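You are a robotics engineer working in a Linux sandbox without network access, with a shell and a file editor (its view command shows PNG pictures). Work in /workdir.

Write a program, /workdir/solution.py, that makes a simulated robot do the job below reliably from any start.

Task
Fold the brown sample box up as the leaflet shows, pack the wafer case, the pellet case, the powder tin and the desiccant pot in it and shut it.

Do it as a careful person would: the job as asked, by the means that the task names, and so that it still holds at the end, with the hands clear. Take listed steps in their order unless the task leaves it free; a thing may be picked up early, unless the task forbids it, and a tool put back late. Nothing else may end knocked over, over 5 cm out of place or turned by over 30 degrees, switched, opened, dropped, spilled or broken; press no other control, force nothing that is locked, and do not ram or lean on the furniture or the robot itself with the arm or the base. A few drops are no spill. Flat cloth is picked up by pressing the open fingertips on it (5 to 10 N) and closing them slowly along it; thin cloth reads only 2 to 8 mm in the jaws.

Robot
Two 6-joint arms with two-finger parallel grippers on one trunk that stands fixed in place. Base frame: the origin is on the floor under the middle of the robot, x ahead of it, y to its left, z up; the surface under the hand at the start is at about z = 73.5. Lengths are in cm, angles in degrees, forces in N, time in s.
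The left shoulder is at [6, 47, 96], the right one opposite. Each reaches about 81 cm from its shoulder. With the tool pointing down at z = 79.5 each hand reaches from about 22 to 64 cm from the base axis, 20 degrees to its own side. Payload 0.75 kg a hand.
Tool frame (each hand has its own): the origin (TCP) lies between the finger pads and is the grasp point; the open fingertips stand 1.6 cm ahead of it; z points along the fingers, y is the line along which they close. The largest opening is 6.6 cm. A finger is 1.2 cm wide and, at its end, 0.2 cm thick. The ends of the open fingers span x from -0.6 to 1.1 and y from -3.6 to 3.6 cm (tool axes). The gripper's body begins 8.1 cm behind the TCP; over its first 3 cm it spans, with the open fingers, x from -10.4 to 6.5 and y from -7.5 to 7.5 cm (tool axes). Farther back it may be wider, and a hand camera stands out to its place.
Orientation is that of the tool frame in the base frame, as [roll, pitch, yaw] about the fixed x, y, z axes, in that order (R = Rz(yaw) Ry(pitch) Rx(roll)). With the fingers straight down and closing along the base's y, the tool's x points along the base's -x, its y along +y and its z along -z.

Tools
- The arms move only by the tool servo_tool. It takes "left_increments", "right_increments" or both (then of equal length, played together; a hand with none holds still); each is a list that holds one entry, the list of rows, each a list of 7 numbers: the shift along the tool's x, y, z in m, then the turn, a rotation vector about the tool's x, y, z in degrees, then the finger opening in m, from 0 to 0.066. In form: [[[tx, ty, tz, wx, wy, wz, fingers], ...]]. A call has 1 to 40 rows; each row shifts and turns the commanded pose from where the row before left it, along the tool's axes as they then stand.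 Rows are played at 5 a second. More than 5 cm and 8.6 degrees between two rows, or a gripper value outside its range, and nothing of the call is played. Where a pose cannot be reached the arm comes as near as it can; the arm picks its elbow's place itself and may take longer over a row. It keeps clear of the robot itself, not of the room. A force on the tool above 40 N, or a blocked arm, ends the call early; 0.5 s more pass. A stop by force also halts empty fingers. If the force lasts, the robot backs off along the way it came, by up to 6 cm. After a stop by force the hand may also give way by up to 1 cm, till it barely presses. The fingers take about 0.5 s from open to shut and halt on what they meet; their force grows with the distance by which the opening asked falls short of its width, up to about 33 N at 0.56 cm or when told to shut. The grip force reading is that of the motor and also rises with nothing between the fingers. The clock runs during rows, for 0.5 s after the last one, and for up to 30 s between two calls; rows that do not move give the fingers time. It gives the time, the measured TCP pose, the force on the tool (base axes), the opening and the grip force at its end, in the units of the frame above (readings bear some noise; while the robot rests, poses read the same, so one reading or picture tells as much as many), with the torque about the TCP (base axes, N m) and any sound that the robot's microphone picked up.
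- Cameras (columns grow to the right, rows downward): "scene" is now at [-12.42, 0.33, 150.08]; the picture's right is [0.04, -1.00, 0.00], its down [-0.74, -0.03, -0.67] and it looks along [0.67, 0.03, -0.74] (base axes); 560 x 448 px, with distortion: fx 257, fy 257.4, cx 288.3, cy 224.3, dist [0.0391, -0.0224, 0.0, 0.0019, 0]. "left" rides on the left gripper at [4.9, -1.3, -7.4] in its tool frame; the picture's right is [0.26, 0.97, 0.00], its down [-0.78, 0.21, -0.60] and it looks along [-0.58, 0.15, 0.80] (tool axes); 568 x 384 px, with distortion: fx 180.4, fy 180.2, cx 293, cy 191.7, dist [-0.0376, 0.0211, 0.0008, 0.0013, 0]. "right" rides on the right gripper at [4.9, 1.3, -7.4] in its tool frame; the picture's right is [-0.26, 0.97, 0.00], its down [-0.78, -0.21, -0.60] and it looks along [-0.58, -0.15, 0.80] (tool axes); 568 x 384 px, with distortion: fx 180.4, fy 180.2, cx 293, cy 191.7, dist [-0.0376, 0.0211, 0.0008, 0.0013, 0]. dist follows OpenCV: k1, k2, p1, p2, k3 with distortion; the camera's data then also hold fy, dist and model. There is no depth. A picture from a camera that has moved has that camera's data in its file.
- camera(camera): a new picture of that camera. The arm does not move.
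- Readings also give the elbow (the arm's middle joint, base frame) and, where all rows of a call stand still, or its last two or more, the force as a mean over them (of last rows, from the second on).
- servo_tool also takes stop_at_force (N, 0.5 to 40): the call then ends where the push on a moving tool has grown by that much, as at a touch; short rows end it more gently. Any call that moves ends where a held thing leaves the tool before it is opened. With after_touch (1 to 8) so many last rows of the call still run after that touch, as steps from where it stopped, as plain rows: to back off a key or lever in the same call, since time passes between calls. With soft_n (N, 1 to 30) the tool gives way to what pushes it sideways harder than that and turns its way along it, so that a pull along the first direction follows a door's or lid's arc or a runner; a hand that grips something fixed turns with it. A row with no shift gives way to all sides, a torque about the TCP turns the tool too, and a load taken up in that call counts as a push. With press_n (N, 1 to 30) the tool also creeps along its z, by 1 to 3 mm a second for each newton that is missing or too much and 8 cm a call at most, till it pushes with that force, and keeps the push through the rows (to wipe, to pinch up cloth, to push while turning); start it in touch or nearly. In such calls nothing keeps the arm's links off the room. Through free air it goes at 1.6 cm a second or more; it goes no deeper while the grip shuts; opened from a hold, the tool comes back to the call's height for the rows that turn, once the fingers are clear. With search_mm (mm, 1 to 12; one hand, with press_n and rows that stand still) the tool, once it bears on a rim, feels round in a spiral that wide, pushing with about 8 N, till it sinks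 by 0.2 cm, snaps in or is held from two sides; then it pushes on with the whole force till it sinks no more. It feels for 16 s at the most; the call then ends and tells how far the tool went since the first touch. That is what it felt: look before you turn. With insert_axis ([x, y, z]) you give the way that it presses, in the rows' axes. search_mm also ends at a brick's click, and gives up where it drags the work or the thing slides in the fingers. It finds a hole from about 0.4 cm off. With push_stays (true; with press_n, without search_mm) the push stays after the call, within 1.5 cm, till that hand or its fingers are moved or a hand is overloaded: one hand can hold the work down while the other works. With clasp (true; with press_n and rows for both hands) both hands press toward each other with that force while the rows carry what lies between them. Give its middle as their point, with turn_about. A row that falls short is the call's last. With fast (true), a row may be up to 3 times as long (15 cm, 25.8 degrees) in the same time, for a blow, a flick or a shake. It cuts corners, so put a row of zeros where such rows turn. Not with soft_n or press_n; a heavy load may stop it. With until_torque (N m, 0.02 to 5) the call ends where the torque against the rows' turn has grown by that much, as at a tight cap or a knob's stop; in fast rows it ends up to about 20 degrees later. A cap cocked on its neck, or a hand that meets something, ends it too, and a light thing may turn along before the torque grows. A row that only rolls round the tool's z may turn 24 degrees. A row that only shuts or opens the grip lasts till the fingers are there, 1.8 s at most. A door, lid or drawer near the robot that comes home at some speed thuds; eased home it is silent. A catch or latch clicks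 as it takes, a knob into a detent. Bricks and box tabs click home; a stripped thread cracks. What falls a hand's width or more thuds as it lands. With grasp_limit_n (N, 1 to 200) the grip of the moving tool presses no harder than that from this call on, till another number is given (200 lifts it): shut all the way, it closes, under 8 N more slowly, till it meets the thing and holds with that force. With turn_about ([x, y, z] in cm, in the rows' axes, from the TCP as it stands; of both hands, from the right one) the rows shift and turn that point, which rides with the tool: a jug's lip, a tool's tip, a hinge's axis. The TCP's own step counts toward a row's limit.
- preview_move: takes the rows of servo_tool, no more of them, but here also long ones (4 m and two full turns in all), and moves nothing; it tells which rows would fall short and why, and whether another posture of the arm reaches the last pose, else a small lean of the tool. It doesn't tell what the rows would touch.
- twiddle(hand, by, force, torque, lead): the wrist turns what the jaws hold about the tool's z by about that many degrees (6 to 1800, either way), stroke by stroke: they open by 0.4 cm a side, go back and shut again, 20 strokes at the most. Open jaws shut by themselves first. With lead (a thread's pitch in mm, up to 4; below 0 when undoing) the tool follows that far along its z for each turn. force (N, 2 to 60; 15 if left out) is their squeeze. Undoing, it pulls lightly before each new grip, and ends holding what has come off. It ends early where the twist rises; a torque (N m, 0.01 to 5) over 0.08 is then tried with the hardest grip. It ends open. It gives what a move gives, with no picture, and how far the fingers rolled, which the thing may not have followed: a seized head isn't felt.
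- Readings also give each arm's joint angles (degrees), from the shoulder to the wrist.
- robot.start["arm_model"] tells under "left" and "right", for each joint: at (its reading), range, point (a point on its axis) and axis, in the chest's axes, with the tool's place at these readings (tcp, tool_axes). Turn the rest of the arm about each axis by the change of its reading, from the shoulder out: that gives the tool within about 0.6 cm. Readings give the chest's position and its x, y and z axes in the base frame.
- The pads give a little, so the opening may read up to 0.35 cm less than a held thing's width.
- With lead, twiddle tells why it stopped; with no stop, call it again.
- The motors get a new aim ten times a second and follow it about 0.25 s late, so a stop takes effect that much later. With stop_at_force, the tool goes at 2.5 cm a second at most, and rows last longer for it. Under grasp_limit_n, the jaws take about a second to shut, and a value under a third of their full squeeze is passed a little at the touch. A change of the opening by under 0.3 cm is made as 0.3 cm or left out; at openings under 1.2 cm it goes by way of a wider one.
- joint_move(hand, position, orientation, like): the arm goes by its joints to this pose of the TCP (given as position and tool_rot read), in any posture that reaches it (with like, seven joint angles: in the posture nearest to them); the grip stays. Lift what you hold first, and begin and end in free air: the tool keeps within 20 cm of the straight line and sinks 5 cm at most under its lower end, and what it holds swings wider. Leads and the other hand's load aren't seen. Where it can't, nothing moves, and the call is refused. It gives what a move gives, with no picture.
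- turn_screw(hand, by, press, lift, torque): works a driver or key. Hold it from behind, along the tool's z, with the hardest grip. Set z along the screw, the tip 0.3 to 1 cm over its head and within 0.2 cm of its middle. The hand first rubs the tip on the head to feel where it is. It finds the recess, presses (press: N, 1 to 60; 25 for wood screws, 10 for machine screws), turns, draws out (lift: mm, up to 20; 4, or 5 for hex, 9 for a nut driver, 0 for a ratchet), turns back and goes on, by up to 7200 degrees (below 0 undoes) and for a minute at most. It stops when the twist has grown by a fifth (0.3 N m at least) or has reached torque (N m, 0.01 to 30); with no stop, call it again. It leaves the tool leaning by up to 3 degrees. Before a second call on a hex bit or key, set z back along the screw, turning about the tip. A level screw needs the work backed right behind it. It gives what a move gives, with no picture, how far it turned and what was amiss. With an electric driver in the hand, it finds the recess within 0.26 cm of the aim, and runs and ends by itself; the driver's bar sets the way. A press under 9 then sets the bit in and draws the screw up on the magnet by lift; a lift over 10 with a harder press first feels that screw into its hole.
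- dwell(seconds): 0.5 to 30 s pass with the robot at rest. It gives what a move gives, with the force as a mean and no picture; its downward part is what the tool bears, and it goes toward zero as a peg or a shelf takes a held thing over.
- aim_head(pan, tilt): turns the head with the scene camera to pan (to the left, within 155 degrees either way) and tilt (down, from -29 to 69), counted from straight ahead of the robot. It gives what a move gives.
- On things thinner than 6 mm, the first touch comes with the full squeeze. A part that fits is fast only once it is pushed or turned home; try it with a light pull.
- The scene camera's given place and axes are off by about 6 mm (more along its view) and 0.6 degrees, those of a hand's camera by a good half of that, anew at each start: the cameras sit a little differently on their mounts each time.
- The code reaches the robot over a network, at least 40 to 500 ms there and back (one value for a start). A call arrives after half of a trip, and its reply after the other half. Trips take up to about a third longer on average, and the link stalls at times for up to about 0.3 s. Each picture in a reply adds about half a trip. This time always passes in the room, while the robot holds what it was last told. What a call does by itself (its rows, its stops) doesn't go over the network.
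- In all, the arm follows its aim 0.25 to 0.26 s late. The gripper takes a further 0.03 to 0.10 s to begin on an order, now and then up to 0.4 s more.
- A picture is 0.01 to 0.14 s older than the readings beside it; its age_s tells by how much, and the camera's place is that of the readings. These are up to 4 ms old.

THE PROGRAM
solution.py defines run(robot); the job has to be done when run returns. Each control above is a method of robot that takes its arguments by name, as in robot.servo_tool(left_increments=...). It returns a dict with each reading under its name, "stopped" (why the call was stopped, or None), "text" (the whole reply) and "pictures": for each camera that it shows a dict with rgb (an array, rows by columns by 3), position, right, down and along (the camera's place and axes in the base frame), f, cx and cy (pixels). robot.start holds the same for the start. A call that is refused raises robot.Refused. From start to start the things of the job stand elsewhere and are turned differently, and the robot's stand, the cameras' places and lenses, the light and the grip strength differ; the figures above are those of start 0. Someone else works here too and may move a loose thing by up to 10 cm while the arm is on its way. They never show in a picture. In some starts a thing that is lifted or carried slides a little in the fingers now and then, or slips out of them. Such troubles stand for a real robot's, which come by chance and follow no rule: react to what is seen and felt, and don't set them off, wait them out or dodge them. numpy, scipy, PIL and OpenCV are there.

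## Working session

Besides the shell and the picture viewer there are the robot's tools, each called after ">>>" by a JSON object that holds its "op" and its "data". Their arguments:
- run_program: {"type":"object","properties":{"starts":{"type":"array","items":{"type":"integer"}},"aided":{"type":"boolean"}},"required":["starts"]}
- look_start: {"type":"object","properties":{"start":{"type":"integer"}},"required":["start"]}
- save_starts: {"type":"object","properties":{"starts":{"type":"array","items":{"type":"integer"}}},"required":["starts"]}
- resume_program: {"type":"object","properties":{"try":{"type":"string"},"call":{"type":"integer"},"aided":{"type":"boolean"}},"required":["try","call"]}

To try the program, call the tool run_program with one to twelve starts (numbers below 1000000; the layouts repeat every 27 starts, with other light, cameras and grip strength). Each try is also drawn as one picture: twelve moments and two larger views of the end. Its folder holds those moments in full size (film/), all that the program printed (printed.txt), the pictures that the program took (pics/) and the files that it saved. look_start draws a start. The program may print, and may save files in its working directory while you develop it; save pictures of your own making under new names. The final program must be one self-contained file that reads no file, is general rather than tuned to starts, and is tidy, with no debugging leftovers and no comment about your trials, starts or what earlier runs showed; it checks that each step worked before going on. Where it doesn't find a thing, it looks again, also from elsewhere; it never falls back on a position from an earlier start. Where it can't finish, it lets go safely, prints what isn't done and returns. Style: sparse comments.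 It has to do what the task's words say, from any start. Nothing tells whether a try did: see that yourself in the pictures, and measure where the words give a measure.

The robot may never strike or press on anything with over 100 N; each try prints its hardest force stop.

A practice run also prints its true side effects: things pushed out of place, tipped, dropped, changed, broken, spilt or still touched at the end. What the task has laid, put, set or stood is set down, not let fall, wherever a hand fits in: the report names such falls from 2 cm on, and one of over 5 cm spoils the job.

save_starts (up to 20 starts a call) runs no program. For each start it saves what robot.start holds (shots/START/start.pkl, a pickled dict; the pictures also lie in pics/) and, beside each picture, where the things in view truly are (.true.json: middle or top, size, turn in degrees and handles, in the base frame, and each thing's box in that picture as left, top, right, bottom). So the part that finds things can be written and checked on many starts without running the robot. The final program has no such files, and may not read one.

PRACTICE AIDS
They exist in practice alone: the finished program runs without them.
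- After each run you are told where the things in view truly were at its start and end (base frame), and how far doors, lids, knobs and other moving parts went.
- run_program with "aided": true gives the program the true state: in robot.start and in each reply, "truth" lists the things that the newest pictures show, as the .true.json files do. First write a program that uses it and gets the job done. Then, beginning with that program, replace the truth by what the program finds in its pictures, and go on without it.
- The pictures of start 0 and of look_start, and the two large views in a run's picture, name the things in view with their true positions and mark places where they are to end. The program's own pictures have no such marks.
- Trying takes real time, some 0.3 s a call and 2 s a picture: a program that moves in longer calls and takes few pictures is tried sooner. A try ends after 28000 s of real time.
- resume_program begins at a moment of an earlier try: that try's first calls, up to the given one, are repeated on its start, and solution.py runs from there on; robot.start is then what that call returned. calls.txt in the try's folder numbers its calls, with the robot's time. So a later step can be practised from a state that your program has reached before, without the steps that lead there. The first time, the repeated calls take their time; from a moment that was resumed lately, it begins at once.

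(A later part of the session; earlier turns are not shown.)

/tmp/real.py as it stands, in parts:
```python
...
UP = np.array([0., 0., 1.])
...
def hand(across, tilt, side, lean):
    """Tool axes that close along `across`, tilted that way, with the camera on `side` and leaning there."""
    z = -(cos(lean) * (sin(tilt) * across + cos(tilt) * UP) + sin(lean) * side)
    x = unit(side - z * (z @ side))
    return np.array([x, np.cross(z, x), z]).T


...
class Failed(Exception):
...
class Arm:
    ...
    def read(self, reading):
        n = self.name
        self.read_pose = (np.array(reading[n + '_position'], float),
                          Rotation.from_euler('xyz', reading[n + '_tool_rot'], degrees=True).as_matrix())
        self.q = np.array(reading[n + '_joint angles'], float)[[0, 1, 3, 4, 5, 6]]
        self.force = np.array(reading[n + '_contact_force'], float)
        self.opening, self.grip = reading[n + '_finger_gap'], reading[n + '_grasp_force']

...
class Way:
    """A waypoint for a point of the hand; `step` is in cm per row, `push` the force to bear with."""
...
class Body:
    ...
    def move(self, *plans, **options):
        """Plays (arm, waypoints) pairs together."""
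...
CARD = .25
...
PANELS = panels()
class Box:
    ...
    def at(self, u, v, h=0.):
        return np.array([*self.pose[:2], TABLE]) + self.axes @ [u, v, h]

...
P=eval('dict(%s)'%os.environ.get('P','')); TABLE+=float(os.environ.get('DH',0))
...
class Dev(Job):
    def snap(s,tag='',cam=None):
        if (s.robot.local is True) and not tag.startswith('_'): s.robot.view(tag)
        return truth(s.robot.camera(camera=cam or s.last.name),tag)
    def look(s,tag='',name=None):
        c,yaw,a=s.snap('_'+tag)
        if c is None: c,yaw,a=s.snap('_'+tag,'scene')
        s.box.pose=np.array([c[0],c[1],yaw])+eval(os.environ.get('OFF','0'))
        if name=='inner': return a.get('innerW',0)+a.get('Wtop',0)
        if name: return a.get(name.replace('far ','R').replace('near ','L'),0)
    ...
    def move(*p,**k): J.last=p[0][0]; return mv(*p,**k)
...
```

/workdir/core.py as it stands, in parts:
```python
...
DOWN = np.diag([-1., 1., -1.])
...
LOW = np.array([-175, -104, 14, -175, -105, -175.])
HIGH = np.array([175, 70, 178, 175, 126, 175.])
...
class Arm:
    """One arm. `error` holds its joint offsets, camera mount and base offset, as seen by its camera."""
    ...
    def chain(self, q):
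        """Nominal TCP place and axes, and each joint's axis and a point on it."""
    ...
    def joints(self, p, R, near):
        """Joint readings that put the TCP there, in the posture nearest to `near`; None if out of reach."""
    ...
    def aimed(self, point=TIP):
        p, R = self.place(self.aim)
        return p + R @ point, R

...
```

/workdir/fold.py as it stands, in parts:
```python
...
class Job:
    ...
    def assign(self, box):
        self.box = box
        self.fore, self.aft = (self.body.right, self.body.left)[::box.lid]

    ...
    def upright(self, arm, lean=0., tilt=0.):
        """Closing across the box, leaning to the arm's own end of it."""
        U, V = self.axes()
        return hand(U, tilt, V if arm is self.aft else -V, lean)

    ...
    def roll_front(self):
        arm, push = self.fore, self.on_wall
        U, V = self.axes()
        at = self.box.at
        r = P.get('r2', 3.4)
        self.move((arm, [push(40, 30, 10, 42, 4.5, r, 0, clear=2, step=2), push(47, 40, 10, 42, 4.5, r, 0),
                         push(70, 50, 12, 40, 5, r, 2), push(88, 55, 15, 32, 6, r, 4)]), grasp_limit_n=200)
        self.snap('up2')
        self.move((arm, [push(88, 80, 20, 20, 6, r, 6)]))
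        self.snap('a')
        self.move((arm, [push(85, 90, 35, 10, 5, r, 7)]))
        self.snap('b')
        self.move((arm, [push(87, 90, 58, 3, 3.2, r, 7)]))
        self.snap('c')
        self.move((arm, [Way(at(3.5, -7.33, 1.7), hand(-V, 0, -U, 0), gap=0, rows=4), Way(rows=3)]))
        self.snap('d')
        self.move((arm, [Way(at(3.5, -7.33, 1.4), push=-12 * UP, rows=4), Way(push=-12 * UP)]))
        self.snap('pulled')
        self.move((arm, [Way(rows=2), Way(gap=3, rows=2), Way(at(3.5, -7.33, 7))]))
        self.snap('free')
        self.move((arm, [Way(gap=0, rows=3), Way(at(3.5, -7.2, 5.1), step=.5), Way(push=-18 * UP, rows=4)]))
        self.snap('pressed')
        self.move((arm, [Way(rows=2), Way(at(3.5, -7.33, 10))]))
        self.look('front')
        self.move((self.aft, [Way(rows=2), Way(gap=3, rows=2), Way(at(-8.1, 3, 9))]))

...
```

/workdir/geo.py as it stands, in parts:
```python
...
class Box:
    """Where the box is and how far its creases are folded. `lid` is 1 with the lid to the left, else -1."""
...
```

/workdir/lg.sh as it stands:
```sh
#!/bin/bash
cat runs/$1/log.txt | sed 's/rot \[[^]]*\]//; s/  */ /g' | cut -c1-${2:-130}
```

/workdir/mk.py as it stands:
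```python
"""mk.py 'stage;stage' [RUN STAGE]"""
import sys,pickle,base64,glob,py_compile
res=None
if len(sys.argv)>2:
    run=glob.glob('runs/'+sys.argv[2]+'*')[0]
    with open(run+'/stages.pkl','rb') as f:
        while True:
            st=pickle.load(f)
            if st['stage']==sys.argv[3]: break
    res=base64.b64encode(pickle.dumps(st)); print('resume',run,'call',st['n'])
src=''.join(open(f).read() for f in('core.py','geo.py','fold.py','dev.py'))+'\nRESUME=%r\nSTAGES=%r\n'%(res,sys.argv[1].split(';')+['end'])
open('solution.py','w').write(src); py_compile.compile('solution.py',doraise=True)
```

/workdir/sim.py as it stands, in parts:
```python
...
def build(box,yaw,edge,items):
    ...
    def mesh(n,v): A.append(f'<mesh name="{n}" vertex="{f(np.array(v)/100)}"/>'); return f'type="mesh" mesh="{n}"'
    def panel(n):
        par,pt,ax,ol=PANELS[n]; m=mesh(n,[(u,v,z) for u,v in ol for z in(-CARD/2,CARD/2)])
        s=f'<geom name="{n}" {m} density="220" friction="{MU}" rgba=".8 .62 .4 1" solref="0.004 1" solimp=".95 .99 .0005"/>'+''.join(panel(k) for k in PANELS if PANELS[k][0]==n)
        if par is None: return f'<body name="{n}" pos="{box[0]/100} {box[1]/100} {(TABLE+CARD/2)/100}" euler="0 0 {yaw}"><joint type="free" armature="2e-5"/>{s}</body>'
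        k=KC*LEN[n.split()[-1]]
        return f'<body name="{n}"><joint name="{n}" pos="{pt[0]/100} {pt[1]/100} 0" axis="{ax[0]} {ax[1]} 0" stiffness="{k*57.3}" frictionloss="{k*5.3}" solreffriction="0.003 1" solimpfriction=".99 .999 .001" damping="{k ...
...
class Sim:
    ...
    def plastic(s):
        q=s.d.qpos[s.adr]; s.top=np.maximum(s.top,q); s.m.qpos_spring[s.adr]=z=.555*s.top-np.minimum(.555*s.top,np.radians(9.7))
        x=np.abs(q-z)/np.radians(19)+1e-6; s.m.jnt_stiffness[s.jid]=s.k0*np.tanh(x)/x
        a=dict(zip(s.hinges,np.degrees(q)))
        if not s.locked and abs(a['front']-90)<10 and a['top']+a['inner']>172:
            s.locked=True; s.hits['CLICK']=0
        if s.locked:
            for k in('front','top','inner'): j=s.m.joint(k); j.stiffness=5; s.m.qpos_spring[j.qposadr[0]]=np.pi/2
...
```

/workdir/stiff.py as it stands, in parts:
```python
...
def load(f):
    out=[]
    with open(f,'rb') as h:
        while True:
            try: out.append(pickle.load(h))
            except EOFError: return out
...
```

View /workdir/v/a.jpg

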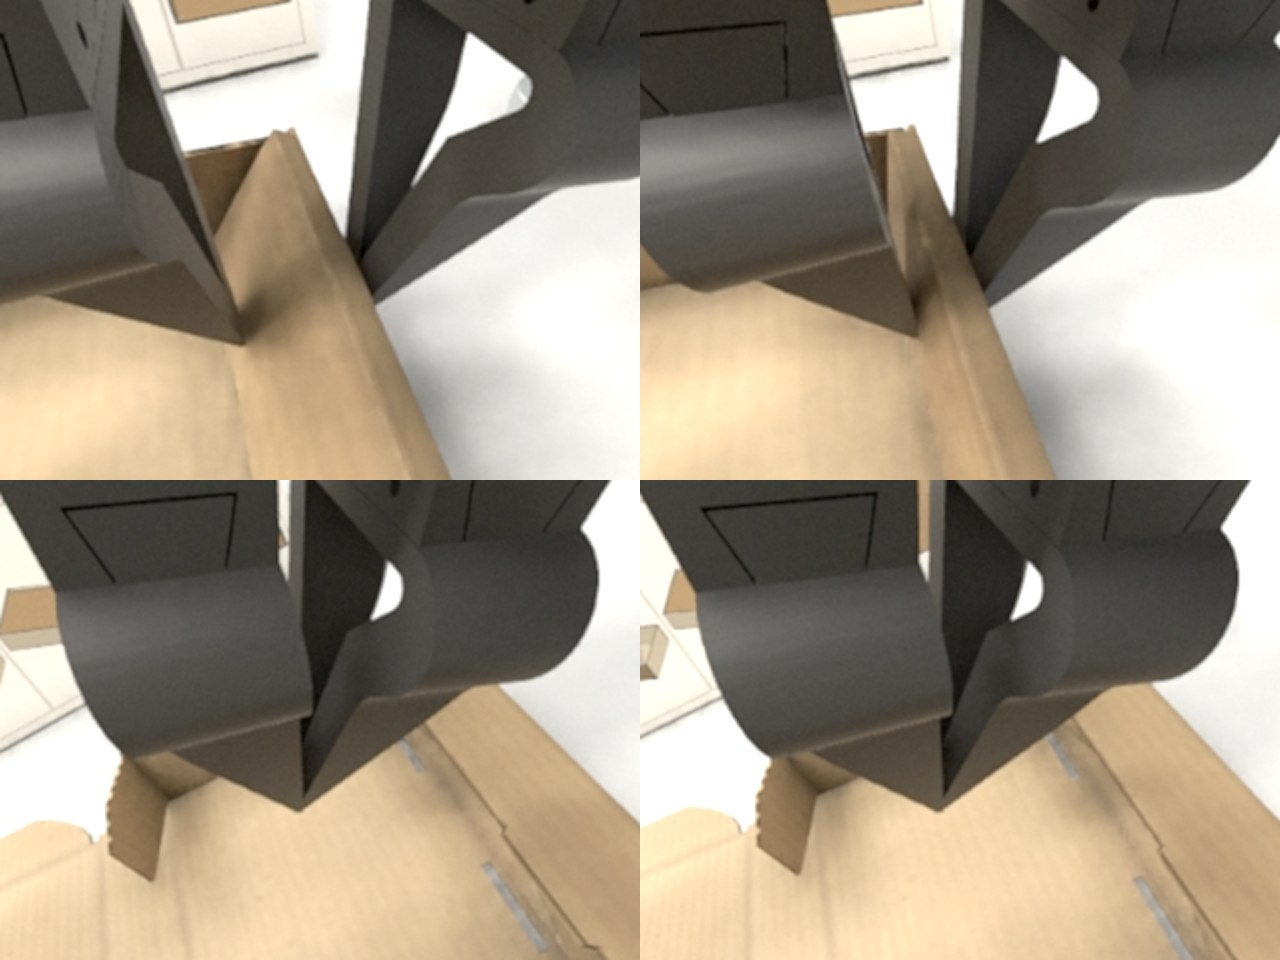

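```bash
cd /workdir && python3 - <<'E'
s=open('sim.py').read()
old=s[s.index("        par,pt,ax,ol=PANELS[n]; m=mesh"):s.index("        if par is None: return")]
new='''        par,pt,ax,ol=PANELS[n]; rc=lambda a,b,c,d:[(a,c),(b,c),(b,d),(a,d)]; O=[ol]
        if n=='base': O=[rc(-8.1,8.1,-6.74,7.63),rc(-8.1,8.1,-7.68,-7.2),rc(-8.1,-6.3,-7.2,-6.74),rc(-3,3,-7.2,-6.74),rc(6.3,8.1,-7.2,-6.74)]
        if n=='inner': O+=[rc(-6.2,-3.1,-18.13,-17.8),rc(3.1,6.2,-18.13,-17.8)]
        s=''.join(f'<geom name="{n}{i or ""}" {mesh(n+str(i),[(u,v,z) for u,v in o for z in(-CARD/2,CARD/2)])} density="220" friction="{MU}" rgba=".8 .62 .4 1" solref="0.004 1" solimp=".95 .99 .0005"/>' for i,o in enumerate(O))+''.join(panel(k) for k in PANELS if PANELS[k][0]==n)
'''
s=s.replace(old,new)
s=s.replace("a['top']+a['inner']>172:","a['top']+a['inner']>174 and a['top']>84:")
open('sim.py','w').write(s)
s=open('fold.py').read()
old=s[s.index("        self.move((arm, [Way(at(3.5, -7.33, 1.7), hand"):s.index("        self.look('front')")]
new='''        h, up, G = P.get('h', 1.3), P.get('up', 3), P.get('G', 10)
        self.move((arm, [Way(at(3.5, -7.33, h), hand(-V, 0, -U, 0), gap=1.8, push=4 * V, rows=3), Way(gap=0, push=4 * V, rows=3),
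                         Way(at(3.5, -7.33, h + P.get('dh', .4)), push=4 * V + up * UP, rows=3), Way(push=4 * V + up * UP, rows=2)]))
        self.snap('d')
        self.move((arm, [Way(at(3.5, -7.33, h - .5), push=4 * V - P.get('D', 20) * UP, rows=6), Way(push=4 * V - P.get('D', 20) * UP)]), grasp_limit_n=G)
        self.snap('pulled')
        self.move((arm, [Way(rows=2), Way(gap=3, rows=2), Way(at(3.5, -7.33, 7))]))
        self.snap('free')
        if P.get('press'):
            self.move((arm, [Way(gap=0, rows=3), Way(at(3.5, -7.2, 5.1), step=.5), Way(push=-18 * UP, rows=4)]))
            self.snap('pressed')
        self.move((arm, [Way(rows=2), Way(at(3.5, -7.33, 10))]))
'''
s=s.replace(old,new)
open('fold.py','w').write(s)
E
cat gf.sh grid.py; python3 mk.py 'brace();stand_side(1) and J.move(J.stand_side(1));roll_front()'; J=1 MF=.9 ALL=1 python3 sim.py 10 42.7,-6.3,-5 'st(76,81,front=37,top=33,inner=6)' | sed 's/rot \[[^]]*\]//; s/Lbear=[0-9]* //; s/Rbear=[0-9]* //' | cut -c1-150
```

```text
python3 grid.py 'st($S)' "' '.join(ang(o,t,'fW','Wtop','innerW','Rfear','Rside') for t in('down','up2','a','b','c'))+(' CLICK' if 'CLICK' in o else '')+''.join(re.findall('FAILED.{50}',o)[:1])+''.join(re.findall(r'.\w+ \w+/\w+ \w+.: \d+',o)[:2])" "$@"
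"""grid.py STATE 'regex of log line' 'ENV=a|b' ... : runs the local sim over a grid"""
import sys,os,subprocess,itertools,re
from concurrent.futures import ThreadPoolExecutor
st,pat=sys.argv[1:3]; K=[a.split('=',1) for a in sys.argv[3:]]
def go(a):
    i,vals=a; e=dict(os.environ,J='g%d'%i,OMP_NUM_THREADS='1',OPENBLAS_NUM_THREADS='1',**{k[0]:v for k,v in zip(K,vals)})
    o=subprocess.run(['python3','sim.py','10',e.get('AT','41.5,-6.2,-5'),st.replace('$S',e.get('S',''))],env=e,capture_output=True,text=True); o=o.stdout+o.stderr[-300:]
    return ' '.join(v for k,v in zip(K,vals) if '|' in k[1])+' : '+eval(pat,dict(o=o,ang=ang,re=re))
def ang(o,tag,*ks):
    l=[x for x in o.split('\n') if 'TRUTH %s '%tag in x]
    if not l: return '-'
    d=dict(re.findall(r'(\w+)=(-?\d+)',l[-1])); return ','.join(d.get(k,'0') for k in ks)
with ThreadPoolExecutor(2) as ex:
    for r in ex.map(go,enumerate(itertools.product(*[k[1].split('|') for k in K]))): print(r)
   TRUTH  [42.7, -6.3, 73.6] -5.0 0 Lfear=81 Lside=76 Rfear=81 Rside=76 Wtop=33 fW=37 innerW=6
# STAGE brace() call 0
7.3 l  aim [34.57 -5.09  0.6 ] err [-0.1   0.01  0.29]  push [  0.   0. -18.] F [-7. 10. 32.] gap 0.21 12.3
# STAGE stand_side(1) and J.move(J.stand_side(1)) call 1
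9.2 l  aim [34.67 -5.1   0.6 ] err [ 0.03 -0.01 -0.11]  push [  0.   0. -18.] F [-14.  17.  24.] gap 0.21 12.6
# STAGE roll_front() call 2
15.3 r  aim [ 45.6  -13.35   5.28] err [ 0.37 -0.93 -0.54]  push [ 0.  1. -4.] F [-14. -13.   7.] gap 6.03 1.6
   TRUTH up2 [42.8, -6.0, 73.6] -3.1 0 Lfear=84 Lside=88 Rfear=78 Rside=71 Wtop=32 fW=48 innerW=2
16.6 r  aim [ 45.61 -13.16   3.84] err [ 0.02 -1.02 -0.86]  push [-0. -1. -6.] F [-19. -14.   5.] gap 6.02 1.0
   TRUTH a [42.8, -6.0, 73.6] -3.1 0 Lfear=83 Lside=88 Rfear=78 Rside=71 Wtop=31 fW=42 innerW=2
17.7 r  aim [ 45.59 -13.37   3.07] err [ 0.2  -1.45 -0.92]  push [-0. -3. -6.] F [-21. -16.   5.] gap 5.01 0.8
   TRUTH b [42.8, -6.0, 73.6] -3.1 0 Lfear=83 Lside=88 Rfear=78 Rside=71 Wtop=32 fW=42 innerW=4
18.8 r  aim [ 45.6  -13.26   2.25] err [ 0.8  -2.23 -0.73]  push [-0. -6. -4.] F [-22. -19.   6.] gap 3.22 1.4
   TRUTH c [42.8, -5.9, 73.6] -2.8 0 Lfear=84 Lside=88 Rfear=77 Rside=71 Wtop=34 fW=48 innerW=4
21.7 r  aim [ 45.55 -13.91   1.7 ] err [0.74 0.06 0.58]  push [0. 4. 3.] F [12.  4. -8.] gap 0.45 26.3
   TRUTH d [42.7, -5.9, 73.7] -3.3 1 Lfear=89 Lside=89 Rfear=87 Rside=66 Wtop=14 fW=86 innerW=-4
23.8 r #  HITS {'right camera/inner': 31} aim [ 45.55 -13.91   0.8 ] err [0.45 0.02 0.46]  push [  0.   4. -20.] F [ 7. -0. 31.] gap 0.47 10.0
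   TRUTH pulled [42.7, -6.0, 73.6] -3.5 0 Lfear=89 Lside=88 Rfear=87 Rside=68 Wtop=17 fW=85 innerW=-3
25.7 r #  HITS {'right camera/inner': 30} aim [ 45.55 -13.91   7.  ] err [ 0.2  -0.48 -0.13]  push [0. 0. 0.] F [-4. -5. -9.] gap 3.02 1.0
   TRUTH free [42.7, -5.9, 73.6] -3.1 0 Lfear=87 Lside=88 Rfear=81 Rside=68 Wtop=29 fW=64
27.0 r  aim [ 45.55 -13.91  10.  ] err [ 0.08 -0.15 -0.01]  push [0. 0. 0.] F [-3. -3. -8.] gap 3.0 0.0
   TRUTH _front [42.7, -5.9, 73.6] -3.1 0 Lfear=84 Lside=88 Rfear=80 Rside=69 Wtop=33 fW=42 innerW=5
29.1 l  aim [34.77 -2.47  9.  ] err [ 0. -0. -0.]  push [0. 0. 0.] F [ 12. -16.  -7.] gap 3.0 -0.0
# STAGE end call 19
END 29.10000000001258
```

```bash
cd /workdir && python3 mk.py 'raise_front();roll_front()'; P=pinch=0 J=1 MF=.9 ALL=1 python3 sim.py 10 42.7,-6.3,-5 'st(68,81)' | sed 's/rot \[[^]]*\]//; s/Lbear=[0-9]* //; s/Rbear=[0-9]* //' | cut -c1-150 | tail -22
S=68,81 AT=42.7,-6.3,-5 python3 grid.py 'st($S)' "' '.join(ang(o,t,'fW','Wtop','innerW') for t in('c','d','pulled','free'))+(' CLICK' if 'CLICK' in o else '')+''.join(re.findall('FAILED.{50}',o)[:1])" 'MF=.6|1.2' 'MU=.5|.9' 'P=pinch=0|pinch=0,up=0,dh=0|pinch=0,up=5,h=.9'
```

```text
25.1 r  aim [ 45.42 -23.27   7.  ] err [0. 0. 0.]  push [0. 0. 0.] F [16.  5. -8.] gap 1.0 -0.0
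   TRUTH _half [42.9, -5.9, 73.6] -2.2 0 Lfear=81 Lside=88 Rfear=80 Rside=66 Wtop=13 fW=36 innerW=13
# STAGE roll_front() call 13
28.8 r  aim [ 46.14 -12.8    5.28] err [-0.14  0.1   0.06]  push [ 0.  1. -4.] F [-18. -13.  13.] gap 6.01 0.4
   TRUTH up2 [42.9, -5.8, 73.6] -2.0 0 Lfear=90 Lside=88 Rfear=110 Rside=68 Wtop=35 fW=91 innerW=31
30.1 r  aim [ 46.14 -12.61   3.84] err [0.13 0.17 1.01]  push [-0. -1. -6.] F [-24. -17.  24.] gap 6.02 1.3
   TRUTH a [43.0, -5.8, 73.6] -1.7 0 Lfear=91 Lside=88 Rfear=121 Rside=74 Wtop=43 fW=91 innerW=39
31.2 r  aim [ 46.14 -12.82   3.07] err [0.28 0.84 1.74]  push [-0. -3. -6.] F [-24. -15.  28.] gap 5.05 2.7
   TRUTH b [43.0, -5.8, 73.6] -1.7 0 Lfear=91 Lside=88 Rfear=128 Rside=81 Wtop=49 fW=91 innerW=42
32.3 r  aim [ 46.14 -12.71   2.25] err [0.36 0.98 2.48]  push [-0. -6. -4.] F [-31. -19.  34.] gap 3.65 26.6
   TRUTH c [43.0, -5.8, 73.6] -1.7 0 Lfear=91 Lside=88 Rfear=132 Rside=89 Wtop=44 fW=91 innerW=57
35.2 r  aim [ 46.12 -13.36   1.7 ] err [0.62 1.21 2.97]  push [0. 4. 3.] F [-11. -12.  20.] gap 2.69 33.0
   TRUTH d [43.0, -5.7, 73.6] -1.4 0 Lfear=91 Lside=88 Rfear=121 Rside=93 Wtop=27 fW=91 innerW=84
37.3 r  aim [ 46.12 -13.36   0.8 ] err [0.36 0.17 0.41]  push [  0.   4. -20.] F [ 6.  1. 30.] gap 0.91 10.0
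   TRUTH pulled [43.0, -5.7, 73.6] -1.5 0 Lfear=89 Lside=88 Rfear=90 Rside=86 Wtop=57 fW=89 innerW=122
39.2 r  aim [ 46.12 -13.36   7.  ] err [ 0.06 -0.1   0.07]  push [0. 0. 0.] F [-4. -4. -7.] gap 2.99 -0.4
   TRUTH free [43.0, -5.7, 73.6] -1.5 0 Lfear=86 Lside=88 Rfear=79 Rside=73 Wtop=30 fW=60 innerW=65
40.5 r  aim [ 46.12 -13.36  10.  ] err [ 0.05 -0.06 -0.  ]  push [0. 0. 0.] F [-4. -3. -9.] gap 3.0 -0.0
   TRUTH _front [43.0, -5.8, 73.6] -1.5 0 Lfear=84 Lside=88 Rfear=79 Rside=67 Wtop=28 fW=44 innerW=63
42.6 l  aim [34.98 -2.59  9.  ] err [ 0. -0. -0.]  push [0. 0. 0.] F [ 12. -16.  -7.] gap 3.0 -0.0
# STAGE end call 30
END 42.59999999999142
.6 .5 pinch=0 : 91,48,55 91,28,85 89,66,115 58,34,64
.6 .5 pinch=0,up=0,dh=0 : 91,48,55 91,29,86 89,63,117 58,32,65
.6 .5 pinch=0,up=5,h=.9 : 91,48,55 91,28,85 89,62,119 58,32,65
.6 .9 pinch=0 : 91,49,50 91,34,75 91,39,85 67,30,57
.6 .9 pinch=0,up=0,dh=0 : 91,49,50 91,36,74 91,39,91 62,29,63
.6 .9 pinch=0,up=5,h=.9 : 91,49,50 91,35,75 90,49,102 59,30,66
1.2 .5 pinch=0 : 91,42,63 91,26,88 89,63,117 60,32,64
1.2 .5 pinch=0,up=0,dh=0 : 91,42,63 91,27,88 89,63,118 60,32,64
1.2 .5 pinch=0,up=5,h=.9 : 91,42,63 91,26,88 89,63,117 60,32,64
1.2 .9 pinch=0 : 91,41,59 91,26,84 91,32,89 72,29,52
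1.2 .9 pinch=0,up=0,dh=0 : 91,41,59 91,28,83 91,32,92 71,28,56
1.2 .9 pinch=0,up=5,h=.9 : 91,41,59 91,27,84 91,32,93 69,28,59
```

```bash
cd /workdir && P=pinch=0 J=1 MF=.9 ALL=1 python3 sim.py 10 42.7,-6.3,-5 'st(68,81)' | sed 's/rot \[[^]]*\]//; s/Lbear=[0-9]* //; s/Rbear=[0-9]* //' | cut -c1-150 | head -18
```

```text
   TRUTH  [42.7, -6.3, 73.6] -5.0 0 Lfear=81 Lside=68 Rfear=81 Rside=68
# STAGE raise_front() call 0
2.3 r  aim [ 41.22 -23.24   9.  ] err [-0. -0.  0.]  push [0. 0. 0.] F [ 2.  1. 10.] gap 6.6 -0.0
9.6 l  aim [34.57 -5.09  0.6 ] err [ 0.04 -0.01  0.3 ]  push [  0.   0. -18.] F [-6.  8. 30.] gap 0.2 12.2
   TRUTH _braced [42.9, -6.1, 73.6] -3.3 0 Lfear=79 Lside=71 Rfear=79 Rside=64
16.7 r  aim [ 46.01 -12.98  10.19] err [ 0.21 -0.22 -0.05]  push [ 0.  2. -0.] F [-18. -12.   2.] gap 4.02 0.9
   TRUTH up [42.9, -5.9, 73.6] -2.8 0 Lfear=83 Lside=72 Rfear=80 Rside=63 Wtop=12 fW=72 innerW=13
18.6 l  aim [34.84 -5.13  0.6 ] err [-0.05  0.19 -0.11]  push [  0.   0. -18.] F [-16.  22.  28.] gap 0.21 12.2
   TRUTH stood [42.9, -5.9, 73.6] -2.5 0 Lfear=87 Lside=88 Rfear=81 Rside=62 Wtop=13 fW=74 innerW=13
20.7 r  aim [46.19 -9.88  7.42] err [-0.22  0.43  0.31]  push [ 0.  2. -5.] F [-18. -13.  11.] gap 1.1 5.8
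   TRUTH open [42.9, -5.9, 73.6] -2.4 0 Lfear=90 Lside=88 Rfear=109 Rside=65 Wtop=35 fW=91 innerW=25
22.2 r  aim [46.21 -9.41  4.54] err [-0.    0.65  1.51]  push [-0. -1. -6.] F [-24. -17.  26.] gap 0.96 -2.3
   TRUTH down [42.9, -5.8, 73.6] -2.3 0 Lfear=91 Lside=88 Rfear=125 Rside=73 Wtop=42 fW=91 innerW=42
25.1 r  aim [ 45.42 -23.27   7.  ] err [0. 0. 0.]  push [0. 0. 0.] F [16.  5. -8.] gap 1.0 -0.0
   TRUTH _half [42.9, -5.9, 73.6] -2.2 0 Lfear=81 Lside=88 Rfear=80 Rside=66 Wtop=13 fW=36 innerW=13
# STAGE roll_front() call 13
28.8 r  aim [ 46.14 -12.8    5.28] err [-0.14  0.1   0.06]  push [ 0.  1. -4.] F [-18. -13.  13.] gap 6.01 0.4
   TRUTH up2 [42.9, -5.8, 73.6] -2.0 0 Lfear=90 Lside=88 Rfear=110 Rside=68 Wtop=35 fW=91 innerW=31
```

```bash
cd /workdir && S='(67,76),81' AT=42.7,-6.3,-5 python3 grid.py 'st($S)' "' '.join(ang(o,t,'fW','Wtop','innerW','Rside') for t in('down','b','c','d','pulled','free'))+(' CLICK' if 'CLICK' in o else '')+''.join(re.findall('FAILED.{50}',o)[:1])" 'MF=.6|1.2' 'MU=.5|.9' 'P=pinch=0|pinch=0,up=0,dh=0|pinch=0,up=5,h=.9'
```

```text
.6 .5 pinch=0 : 91,41,59,85 86,52,81,84 87,55,98,86 90,57,124,88 89,62,118,88 45,31,64,76
.6 .5 pinch=0,up=0,dh=0 : 91,41,59,85 86,52,81,84 87,55,98,86 90,58,123,88 89,64,117,88 45,31,64,76
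.6 .5 pinch=0,up=5,h=.9 : 91,41,59,85 86,52,81,84 87,55,98,86 89,59,122,88 90,59,122,88 46,29,64,76
.6 .9 pinch=0 : 91,32,63,81 91,31,78,86 88,41,113,87 90,47,133,88 90,54,127,88 44,26,69,76
.6 .9 pinch=0,up=0,dh=0 : 91,32,63,81 91,31,78,86 88,41,113,87 90,48,132,88 90,54,126,88 44,26,69,76
.6 .9 pinch=0,up=5,h=.9 : 91,32,63,81 91,31,78,86 88,41,113,87 90,51,130,88 90,51,129,88 45,24,68,76
1.2 .5 pinch=0 : 91,38,59,83 86,53,80,85 87,58,94,86 90,57,124,88 90,58,123,88 58,31,67,76
1.2 .5 pinch=0,up=0,dh=0 : 91,38,59,83 86,53,80,85 87,58,94,86 89,58,122,88 90,59,121,88 58,31,67,76
1.2 .5 pinch=0,up=5,h=.9 : 91,38,59,83 86,53,80,85 87,58,94,86 90,58,123,88 90,59,122,88 58,31,67,76
1.2 .9 pinch=0 : 91,32,61,80 91,32,73,85 87,40,111,87 91,44,135,88 91,45,134,88 60,23,74,76
1.2 .9 pinch=0,up=0,dh=0 : 91,32,61,80 91,32,73,85 87,40,111,87 91,45,135,88 91,46,133,88 60,23,74,76
1.2 .9 pinch=0,up=5,h=.9 : 91,32,61,80 91,32,73,85 87,40,111,87 91,46,134,88 91,47,133,88 61,24,73,76
```

```bash
cd /workdir && sed -i "s/if n=='inner': O+=/if n=='inner' and not os.environ.get('NT'): O+=/" sim.py && S='(67,76),81' python3 grid.py 'st($S)' "' '.join(ang(o,t,'fW','Wtop','innerW','Rside') for t in('open','down','b','c','d','pulled','free'))+(' CLICK' if 'CLICK' in o else '')+''.join(re.findall('FAILED.{50}',o)[:1])" 'MF=.5' 'MU=.3|.7' 'NT=|1' 'AT=42.7,-6.3,-5|41.5,-6.2,-5' 'P=pinch=0'
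```

```text
.3  42.7,-6.3,-5 : 91,36,29,73 87,56,59,84 85,57,75,85 87,62,92,86 89,62,119,88 89,68,113,88 45,34,61,76
.3  41.5,-6.2,-5 : 91,36,29,73 87,56,59,84 85,57,76,85 87,62,92,86 89,62,119,88 89,68,113,88 45,34,61,76
.3 1 42.7,-6.3,-5 : 91,38,27,73 88,59,55,85 85,59,74,86 87,63,90,86 89,63,118,88 89,63,118,88 45,32,61,76
.3 1 41.5,-6.2,-5 : 91,38,27,73 88,59,55,85 85,59,73,86 87,65,88,87 89,65,116,88 89,65,116,88 45,33,60,76
.7  42.7,-6.3,-5 : 91,33,32,73 91,33,61,81 91,31,79,86 87,49,106,86 90,54,127,88 89,60,121,88 45,29,66,76
.7  41.5,-6.2,-5 : 91,33,32,73 91,33,61,81 91,31,80,86 87,49,106,86 90,54,127,88 89,60,120,88 45,29,66,76
.7 1 42.7,-6.3,-5 : 91,34,30,73 91,35,59,81 91,32,78,86 87,50,105,86 90,53,127,87 90,53,127,87 44,26,66,76
.7 1 41.5,-6.2,-5 : 91,34,31,73 91,35,59,81 91,32,79,86 87,50,105,86 90,53,127,87 90,54,126,87 44,26,66,76
```

```bash
cd /workdir && python3 - <<'E'
s=open('fold.py').read()
old=s[s.index("        h, up, G = P.get"):s.index("        self.look('front')")]
new='''        h = 1.3
        self.move((arm, [Way(at(3.5, -7.33, h), hand(-V, 0, -U, 0), gap=1.8, push=2 * V, rows=3), Way(gap=0, push=2 * V, rows=3),
                         Way(at(3.5, -7.33, h + .4), push=2 * V + 3 * UP, rows=3), Way(push=2 * V + 3 * UP, rows=2)]))
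        self.snap('d')
        self.move((arm, [Way(at(3.5, -7.33, h - .5), push=2 * V - 22 * UP, rows=6), Way(push=2 * V - 22 * UP)]), grasp_limit_n=14)
        self.snap('pulled')
        self.move((arm, [Way(push=-4 * UP, rows=2), Way(gap=3, rows=4), Way(at(3.5, -7.33, 8))]))
        if self.look('free', 'inner') < 170:
            raise Failed('sprung')
        self.move((arm, [Way(at(1.5, -7.15, 7), self.upright(arm, 3), 5), Way(at(1.5, -7.15, 5), step=.5), Way(push=-12 * UP, rows=3)]))
        self.snap('pressed')
        self.move((arm, [Way(push=-24 * UP, rows=3)]))
        self.snap('pressed')
        self.move((arm, [Way(rows=2), Way(at(3.5, -7.33, 10))]))
'''
s=s.replace(old,new)
open('fold.py','w').write(s)
E
sed -i "s/raise Failed('sprung')/pass/" fold.py; python3 mk.py 'raise_front();roll_front()'; P=pinch=0 J=1 MU=.3 MF=.9 ALL=1 python3 sim.py 10 42.7,-6.3,-5 'st((67,76),81)' | sed 's/rot \[[^]]*\]//; s/Lbear=[0-9]* //; s/Rbear=[0-9]* //' | cut -c1-150 | tail -14
sed -i "s/^            pass$/            raise Failed('sprung')/" fold.py
python3 mk.py 'roll_front();shift(41.5,-13,2);fold_wing(1);shift(44.5,-15,2);fold_wing(-1);fold_wing(0);shift(42,-4,0);part();pack("wafer case");pack("pellet case");pack("powder tin");pack("desiccant pot");raise_back();shut_lid()' 027 'roll_front()'
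```

```text
   TRUTH d [42.9, -5.8, 73.8] -1.8 1 Lfear=89 Lside=90 Rfear=89 Rside=88 Wtop=62 fW=89 innerW=119
37.3 r  aim [ 46.05 -13.39   0.8 ] err [0.06 0.04 0.01]  push [  0.   2. -22.] F [ 4.  2. 29.] gap 0.75 14.0
   TRUTH pulled [42.9, -5.8, 73.6] -1.9 0 Lfear=89 Lside=88 Rfear=89 Rside=88 Wtop=63 fW=89 innerW=118
39.8 r  aim [ 46.05 -13.39   8.  ] err [ 0.06 -0.07 -0.  ]  push [0. 0. 0.] F [-4. -3. -9.] gap 3.0 -0.0
   TRUTH _free [42.9, -5.9, 73.6] -2.3 0 Lfear=84 Lside=88 Rfear=81 Rside=76 Wtop=31 fW=45 innerW=61
44.7 r #  HITS {'~bracket-rails': 1.2} aim [ 44.11 -13.1    5.  ] err [-0.05  0.41  0.24]  push [  0.   0. -12.] F [ 4.  5. 21.] gap 5.0 -0.0
   TRUTH pressed [42.8, -6.0, 73.6] -2.3 0 Lfear=86 Lside=90 Rfear=94 Rside=89 Wtop=44 fW=46 innerW=80
46.0 r  aim [ 44.11 -13.1    5.  ] err [-0.06  0.35  0.14]  push [  0.   0. -24.] F [ 3.  4. 32.] gap 5.0 -0.2
   TRUTH pressed [42.8, -6.0, 73.6] -2.3 0 Lfear=87 Lside=91 Rfear=90 Rside=90 Wtop=43 fW=46 innerW=81
47.5 r  aim [ 46.1  -13.36  10.  ] err [-0.05  0.07  0.  ]  push [0. 0. 0.] F [-4. -3. -9.] gap 5.0 0.0
   TRUTH _front [42.8, -6.0, 73.6] -2.4 0 Lfear=84 Lside=88 Rfear=81 Rside=75 Wtop=30 fW=44 innerW=61
49.6 l  aim [34.83 -2.66  9.  ] err [ 0. -0. -0.]  push [0. 0. 0.] F [ 12. -16.  -7.] gap 3.0 -0.0
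# STAGE end call 34
END 49.599999999975104
resume runs/027_start10 call 73
```

```bash
cd /workdir && ls runs | tail -3 && tail -c 400 solution.py && grep -n "sprung" solution.py
```

```text
026_start10
027_start10
028_start10
AAAAAAAJR0lGJok2gHaApLAIWUaAyHlFKUKEsBSwaFlGg2iUMwAAAAAAAAAAAAAAAAAAAAAAAAAAAAAAAAAAAAAAAAAAAAAAAAAAAAAAAAAAAAAAAAlHSUYnV1Lg=='
STAGES=['roll_front()', 'shift(41.5,-13,2)', 'fold_wing(1)', 'shift(44.5,-15,2)', 'fold_wing(-1)', 'fold_wing(0)', 'shift(42,-4,0)', 'part()', 'pack("wafer case")', 'pack("pellet case")', 'pack("powder tin")', 'pack("desiccant pot")', 'raise_back()', 'shut_lid()', 'end']
550:            raise Failed('sprung')
```

>>> {"op": "resume_program", "data": {"try": "027_start10", "call": 73, "aided": true}}

```text
start 10: the program ran to its end; ended at 249 s after 26 calls; force stops 0; side effects: none; picture: runs/029_start10/film.png
truly, at the start (base frame, cm): brown sample box middle [48.3, -6.6, 73.6], turned 1.0 degrees; wafer case middle [42.9, 32.0, 74.4], turned -160.0 degrees; brown sample box inside top [48.3, -6.5, 73.8], turned 1.0 degrees; pellet case middle [57.0, 41.1, 74.4], turned -23.0 degrees; powder tin middle [52.6, -29.8, 74.5], turned -125.0 degrees; desiccant pot middle [44.6, -43.2, 74.5], turned -157.0 degrees; brown sample box left side middle [37.7, -6.9, 73.6], turned to -0.0 degrees (shut 90.0, open 0.0); brown sample box left front ear middle [38.0, -17.1, 73.6], turned to -0.0 degrees (shut 90.0, open 0.0); brown sample box left lid wing middle [38.3, 13.1, 73.6], turned to 0.0 degrees (shut 90.0, open 0.0); brown sample box left back ear middle [37.5, 3.1, 73.6], turned to 0.0 degrees (shut 90.0, open 0.0); brown sample box front wall middle [48.5, -16.7, 73.6], turned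 to -0.0 degrees (shut 90.0, open 0.0); brown sample box lid middle [47.8, 13.0, 73.6], turned to 0.0 degrees (shut 90.0, open 0.0); brown sample box wall top middle [48.6, -19.5, 73.6], turned to -0.0 degrees (shut 90.0, open 0.0); brown sample box back wall middle [48.1, 3.4, 73.6], turned to -0.0 degrees (shut 90.0, open 0.0); brown sample box inner wall middle [48.7, -22.2, 73.6], turned to 0.0 degrees (shut 90.0, open 0.0); brown sample box lid flap middle [47.6, 22.1, 73.6], turned to 0.0 degrees (shut 90.0, open 0.0)
truly, at the end (base frame, cm): brown sample box middle [41.9, -12.7, 73.6], turned 1.0 degrees; wafer case middle [42.9, 32.0, 74.4], turned -160.0 degrees; brown sample box inside top [41.8, -12.5, 73.8], turned 1.0 degrees; pellet case middle [57.0, 41.1, 74.4], turned -23.0 degrees; powder tin middle [52.6, -29.8, 74.5], turned -125.0 degrees; desiccant pot middle [44.6, -43.2, 74.5], turned -157.0 degrees; brown sample box lid middle [41.4, 6.9, 73.6], turned to 0.0 degrees (shut 90.0, open 0.0); brown sample box right back ear middle [47.2, -4.8, 76.1], turned to 80.3 degrees (shut 90.0, open 0.0); brown sample box wall top middle [42.0, -20.0, 78.5], turned to 87.1 degrees (shut 90.0, open 0.0); brown sample box left back ear middle [36.3, -5.3, 76.0], turned to 86.9 degrees (shut 90.0, open 0.0); brown sample box right side middle [50.0, -12.5, 76.1], turned to 89.0 degrees (shut 90.0, open 0.0); brown sample box left side middle [33.7, -12.9, 76.1], turned to 90.7 degrees (shut 90.0, open 0.0); brown sample box inner wall middle [42.0, -19.7, 76.1], turned to 92.0 degrees (shut 90.0, open 0.0); brown sample box front wall middle [42.0, -20.4, 76.1], turned to 89.4 degrees (shut 90.0, open 0.0); brown sample box lid flap middle [41.2, 16.0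, 73.7], turned to 0.3 degrees (shut 90.0, open 0.0); brown sample box back wall middle [41.6, -2.6, 73.6], turned to -0.0 degrees (shut 90.0, open 0.0)
truly, parts that move: brown sample box left side turns from 90 (shut) to 0 (open) degrees: -0 at the start, -0 to 91 on the way, 90.7 at the end; brown sample box left front ear turns from 90 (shut) to 0 (open) degrees: -0 at the start, -0 to 89.7 on the way, 89.6 at the end; brown sample box left lid wing turns from 90 (shut) to 0 (open) degrees: 0 at the start, 0 to 0.3 on the way, 0.3 at the end; brown sample box left back ear turns from 90 (shut) to 0 (open) degrees: 0 at the start, 0 to 87.1 on the way, 86.9 at the end; brown sample box front wall turns from 90 (shut) to 0 (open) degrees: -0 at the start, -0 to 90.1 on the way, 89.4 at the end; brown sample box lid turns from 90 (shut) to 0 (open) degrees: 0 at the start, -0.2 to 0 on the way, 0 at the end; brown sample box wall top turns from 90 (shut) to 0 (open) degrees: -0 at the start, -0 to 87.1 on the way, 87.1 at the end; brown sample box back wall turns from 90 (shut) to 0 (open) degrees: -0 at the start, -0 to 0.2 on the way, -0 at the end
FAILED the left hand cannot reach [54.1 10.5 74.7] [ 37.9   70.57  26.74   2.53  88.64 -49.96]
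```

```bash
cd /workdir && ./lg.sh 029_start10 170 | sed 's/Lbear=[0-9]* //; s/Rbear=[0-9]* //'| sed -n 8,32p
```

```text
212.6 r aim [ 45.6 -13.26 2.25] err [ 0.09 -0.04 0.41] push [-0. -6. -4.] F [-6. -2. 10.] gap 3.06 1.8
 TRUTH c [42.8, -6.5, 73.6] -5.0 0 Lfear=90 Lside=91 Rfear=90 Rside=90 Wtop=70 fW=87 innerW=84
216.2 r aim [ 45.55 -13.91 1.7 ] err [ 0.21 -0.15 -0.12] push [0. 2. 3.] F [ 2. -1. -6.] gap 1.23 14.3
 TRUTH d [42.8, -6.5, 73.7] -5.0 0 Lfear=90 Lside=91 Rfear=91 Rside=88 Wtop=70 fW=90 innerW=104
218.9 r # heard: click, click aim [ 45.55 -13.91 0.8 ] err [ 0.14 -0.19 -0.5 ] push [ 0. 2. -22.] F [ 3. 1. 16.] gap 0.88 12.6
 TRUTH pulled [42.8, -6.4, 73.6] -5.0 0 Lfear=90 Lside=91 Rfear=90 Rside=89 Wtop=82 fW=90 innerW=99
222.1 r aim [ 45.55 -13.91 8. ] err [-0.05 -0.22 -0.46] push [0. 0. 0.] F [ 0. -0. -4.] gap 2.97 0.1
 TRUTH _free [42.8, -6.4, 73.6] -5.0 0 Lfear=90 Lside=91 Rfear=90 Rside=89 Wtop=81 fW=90 innerW=98
227.7 r aim [ 43.67 -13.65 5. ] err [0.04 0.21 0.06] push [ 0. 0. -12.] F [ 1. 1. 15.] gap 4.97 0.0
 TRUTH pressed [42.8, -6.4, 73.6] -5.0 0 Lfear=90 Lside=91 Rfear=90 Rside=89 Wtop=81 fW=90 innerW=98
229.6 r aim [ 43.67 -13.65 5. ] err [-0. 0.18 -0.07] push [ 0. 0. -24.] F [-0. 0. 23.] gap 4.97 0.1
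 TRUTH pressed [42.8, -6.4, 73.6] -5.0 0 Lfear=90 Lside=91 Rfear=90 Rside=89 Wtop=87 fW=89 innerW=92
231.8 r aim [ 45.65 -14.01 10. ] err [-0.15 0.05 -0.51] push [0. 0. 0.] F [ 0. 0. -5.] gap 4.97 0.2
 TRUTH _front [42.8, -6.4, 73.6] -5.0 0 Lfear=90 Lside=91 Rfear=90 Rside=89 Wtop=87 fW=89 innerW=92
234.9 l aim [34.99 -2.71 9. ] err [-0.16 -0.12 -0.5 ] push [0. 0. 0.] F [ 6. -7. -4.] gap 2.99 0.1
# STAGE shift(41.5,-13,2) call 94
238.6 r aim [42.54 -9.39 10. ] err [ 0.06 0.01 -0.26] push [0. 0. 0.] F [ 8. 6. -2.] gap 4.97 0.0
238.6 l aim [44.54 13.52 10. ] err [-0.19 -0.13 -0.08] push [0. 0. 0.] F [-6. 4. -1.] gap 2.99 0.0
241.8 l aim [44.54 13.52 0.35] err [-0.17 -0.19 -0.16] push [ 0. 0. -10.] F [ 0. -0. 12.] gap 0.0 17.4
241.8 r aim [42.71 -7.4 0.35] err [-0.25 -0.06 -0.25] push [ 0. 0. -10.] F [ 1. 2. 13.] gap 0.0 16.8
246.4 r aim [ 41.53 -14. 9.35] err [-0.06 -0.11 -0.12] push [0. 0. 0.] F [-0. 0. -4.] gap 0.0 17.3
246.4 l aim [40.8 6.99 9.35] err [-0.17 -0.13 -0.43] push [0. 0. 0.] F [ 0. 0. -5.] gap 0.0 17.6
 TRUTH _shifted [41.9, -12.7, 73.6] 1.0 0 Lfear=90 Lside=91 Rfear=90 Rside=89 Wtop=87 fW=89 innerW=92
# STAGE fold_wing(1) call 98
248.5 r aim [41.85 -9.7 10. ] err [-0.09 -0.11 -0.04] push [0. 0. 0.] F [-6. -6. 0.] gap 0.0 17.4
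```

```bash
cd /workdir
cat > feas.py <<'E'
"""feas.py 'op;op' yaws [xs ys]: margin map (cm) per box place"""
import sys,pickle,numpy as np
exec(''.join(open(f).read() for f in('core.py','geo.py','fold.py')))
P={}
start=pickle.load(open('shots/10/start.pkl','rb'))
class R: start=start
def margin(arm,q):
    p,R,ax,pt=arm.chain(q); tilt=max(0,np.degrees(np.arcsin(R[0,2])))
    m={'q1':(71.5-q[1])/2.6,'q2':(q[2]-12)/4.5,'q4':(q[4]-13)/2.5,'q4h':(126-q[4])/2,'q5':(175-abs(q[5]))/2,'q3':(175-abs(q[3]))/2,'body':p[0]-24.5-.16*tilt}
    k=min(m,key=m.get); return m[k],arm.name[0]+k
LOW[:]=-999;HIGH[:]=999
def rows(self,ways):
    for w in ways:
        p0,R0=self.aimed(w.point); p=p0 if w.p is None else np.array(w.p,float); R=R0 if w.R is None else w.R
        q=self.joints(p-R@w.point,R,self.aim)
        if q is None: J.worst=(-9,self.name[0]+'far'); raise Failed
        self.aim=self.q=q; self.push=np.zeros(3) if w.push is None else np.array(w.push,float)
        if w.p is not None: J.worst=min(J.worst,margin(self,q))
Arm.rows=rows
class D(Job):
    def snap(s,*a): pass
    def look(s,*a): return 175
def go(op,pose):
    global J
    J=D(R); J.move=lambda *pl,**k:([a.rows(w) for a,w in pl],{'text':'click, click'})[1]; J.assign(Box(*pose,1)); J.worst=(9,'')
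    for a,y in((J.body.left,25),(J.body.right,-25)): a.aim=a.q=a.joints(np.array([40,y,90.]),DOWN,a.q)
    for k in J.box.angle:
        if 'side' in k and 'fold_side' not in op: J.box.angle[k]=78
    try: eval('J.'+op)
    except Failed: pass
    return J.worst
if __name__=='__main__':
    xs=eval(sys.argv[3]) if len(sys.argv)>3 else np.arange(39,47.1,2); ys=eval(sys.argv[4]) if len(sys.argv)>4 else np.arange(-16,6,2)
    for op in sys.argv[1].split(';'):
        best=[]
        for yaw in eval(sys.argv[2]):
            M=[[go(op,(x,y,yaw)) for y in ys] for x in xs]
            best+=[(round(m[0],1),x,y,yaw,m[1]) for x,r in zip(xs,M) for y,m in zip(ys,r)]
            if len(sys.argv)>5:
                print(op,yaw,'\n   ',*['%9d'%y for y in ys])
                for x,r in zip(xs,M): print('%3d'%x,*['%4.1f%5s'%m for m in r])
        print(op,*['%.1f@(%g,%g,%g)%s'%b for b in sorted(best)[::-1][:5]])
E
time python3 feas.py 'fold_side(1);fold_side(-1);fold_ears();raise_front();roll_front();fold_wing(1);fold_wing(-1);fold_wing(0);raise_back();shut_lid()' '(-20,-10,0,10,20)' 'np.arange(37,47.1,1.5)' 'np.arange(-22,8,2.5)'
```

```text
fold_side(1) 7.5@(37,-9.5,-10)rq1 7.4@(37,-4.5,-20)rq4 7.3@(38.5,-4.5,-20)rq1 7.2@(37,-7,-20)rq4 6.9@(37,-2,-20)rq1
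fold_side(-1) 4.3@(46,-2,0)rbody 4.3@(46,-4.5,0)rbody 4.2@(46,-2,10)rq4 4.0@(44.5,-2,10)rbody 3.9@(46,-7,0)lq1
fold_ears() 4.6@(46,-2,0)rq1 4.6@(44.5,-4.5,0)lq4 4.4@(44.5,-2,0)lq4 4.3@(44.5,0.5,0)rq1 4.2@(43,-7,0)lq4
raise_front() 4.9@(46,-7,-20)rq4 4.9@(44.5,-9.5,20)lq1 4.9@(40,-12,-20)rq4 4.8@(44.5,-9.5,-20)lq1 4.7@(43,-9.5,-20)rq4
roll_front() 8.4@(41.5,-4.5,0)rq1 8.3@(43,-4.5,-10)rq4 7.7@(44.5,-4.5,-10)lq1 7.7@(40,-2,0)lbody 7.7@(40,-4.5,0)lbody
fold_wing(1) 8.2@(38.5,-12,10)lq1 7.3@(40,-12,10)lq1 6.9@(38.5,-14.5,10)lq1 6.9@(37,-9.5,10)lbody 6.9@(37,-12,10)lbody
fold_wing(-1) 3.9@(44.5,-17,0)lbody 3.2@(46,-17,0)lq1 2.6@(44.5,-14.5,0)rq1 2.5@(38.5,-19.5,-10)lbody 2.4@(43,-14.5,0)lbody
fold_wing(0) 7.5@(37,-14.5,-10)lq1 7.4@(37,-12,-10)rq1 7.0@(37,-12,-20)rq1 6.8@(41.5,-14.5,0)lq1 6.8@(38.5,-14.5,-10)lq1
raise_back() 9.0@(44.5,-4.5,-10) 9.0@(44.5,-7,0) 9.0@(43,-4.5,0) 9.0@(43,-4.5,-10) 9.0@(43,-7,0)
shut_lid() 9.0@(41.5,0.5,0) 9.0@(40,0.5,0) 9.0@(38.5,-2,0) 8.9@(40,3,0)rq4 8.9@(40,-2,0)lq1
real	0m34.266s
user	0m33.866s
sys	0m0.164s
```

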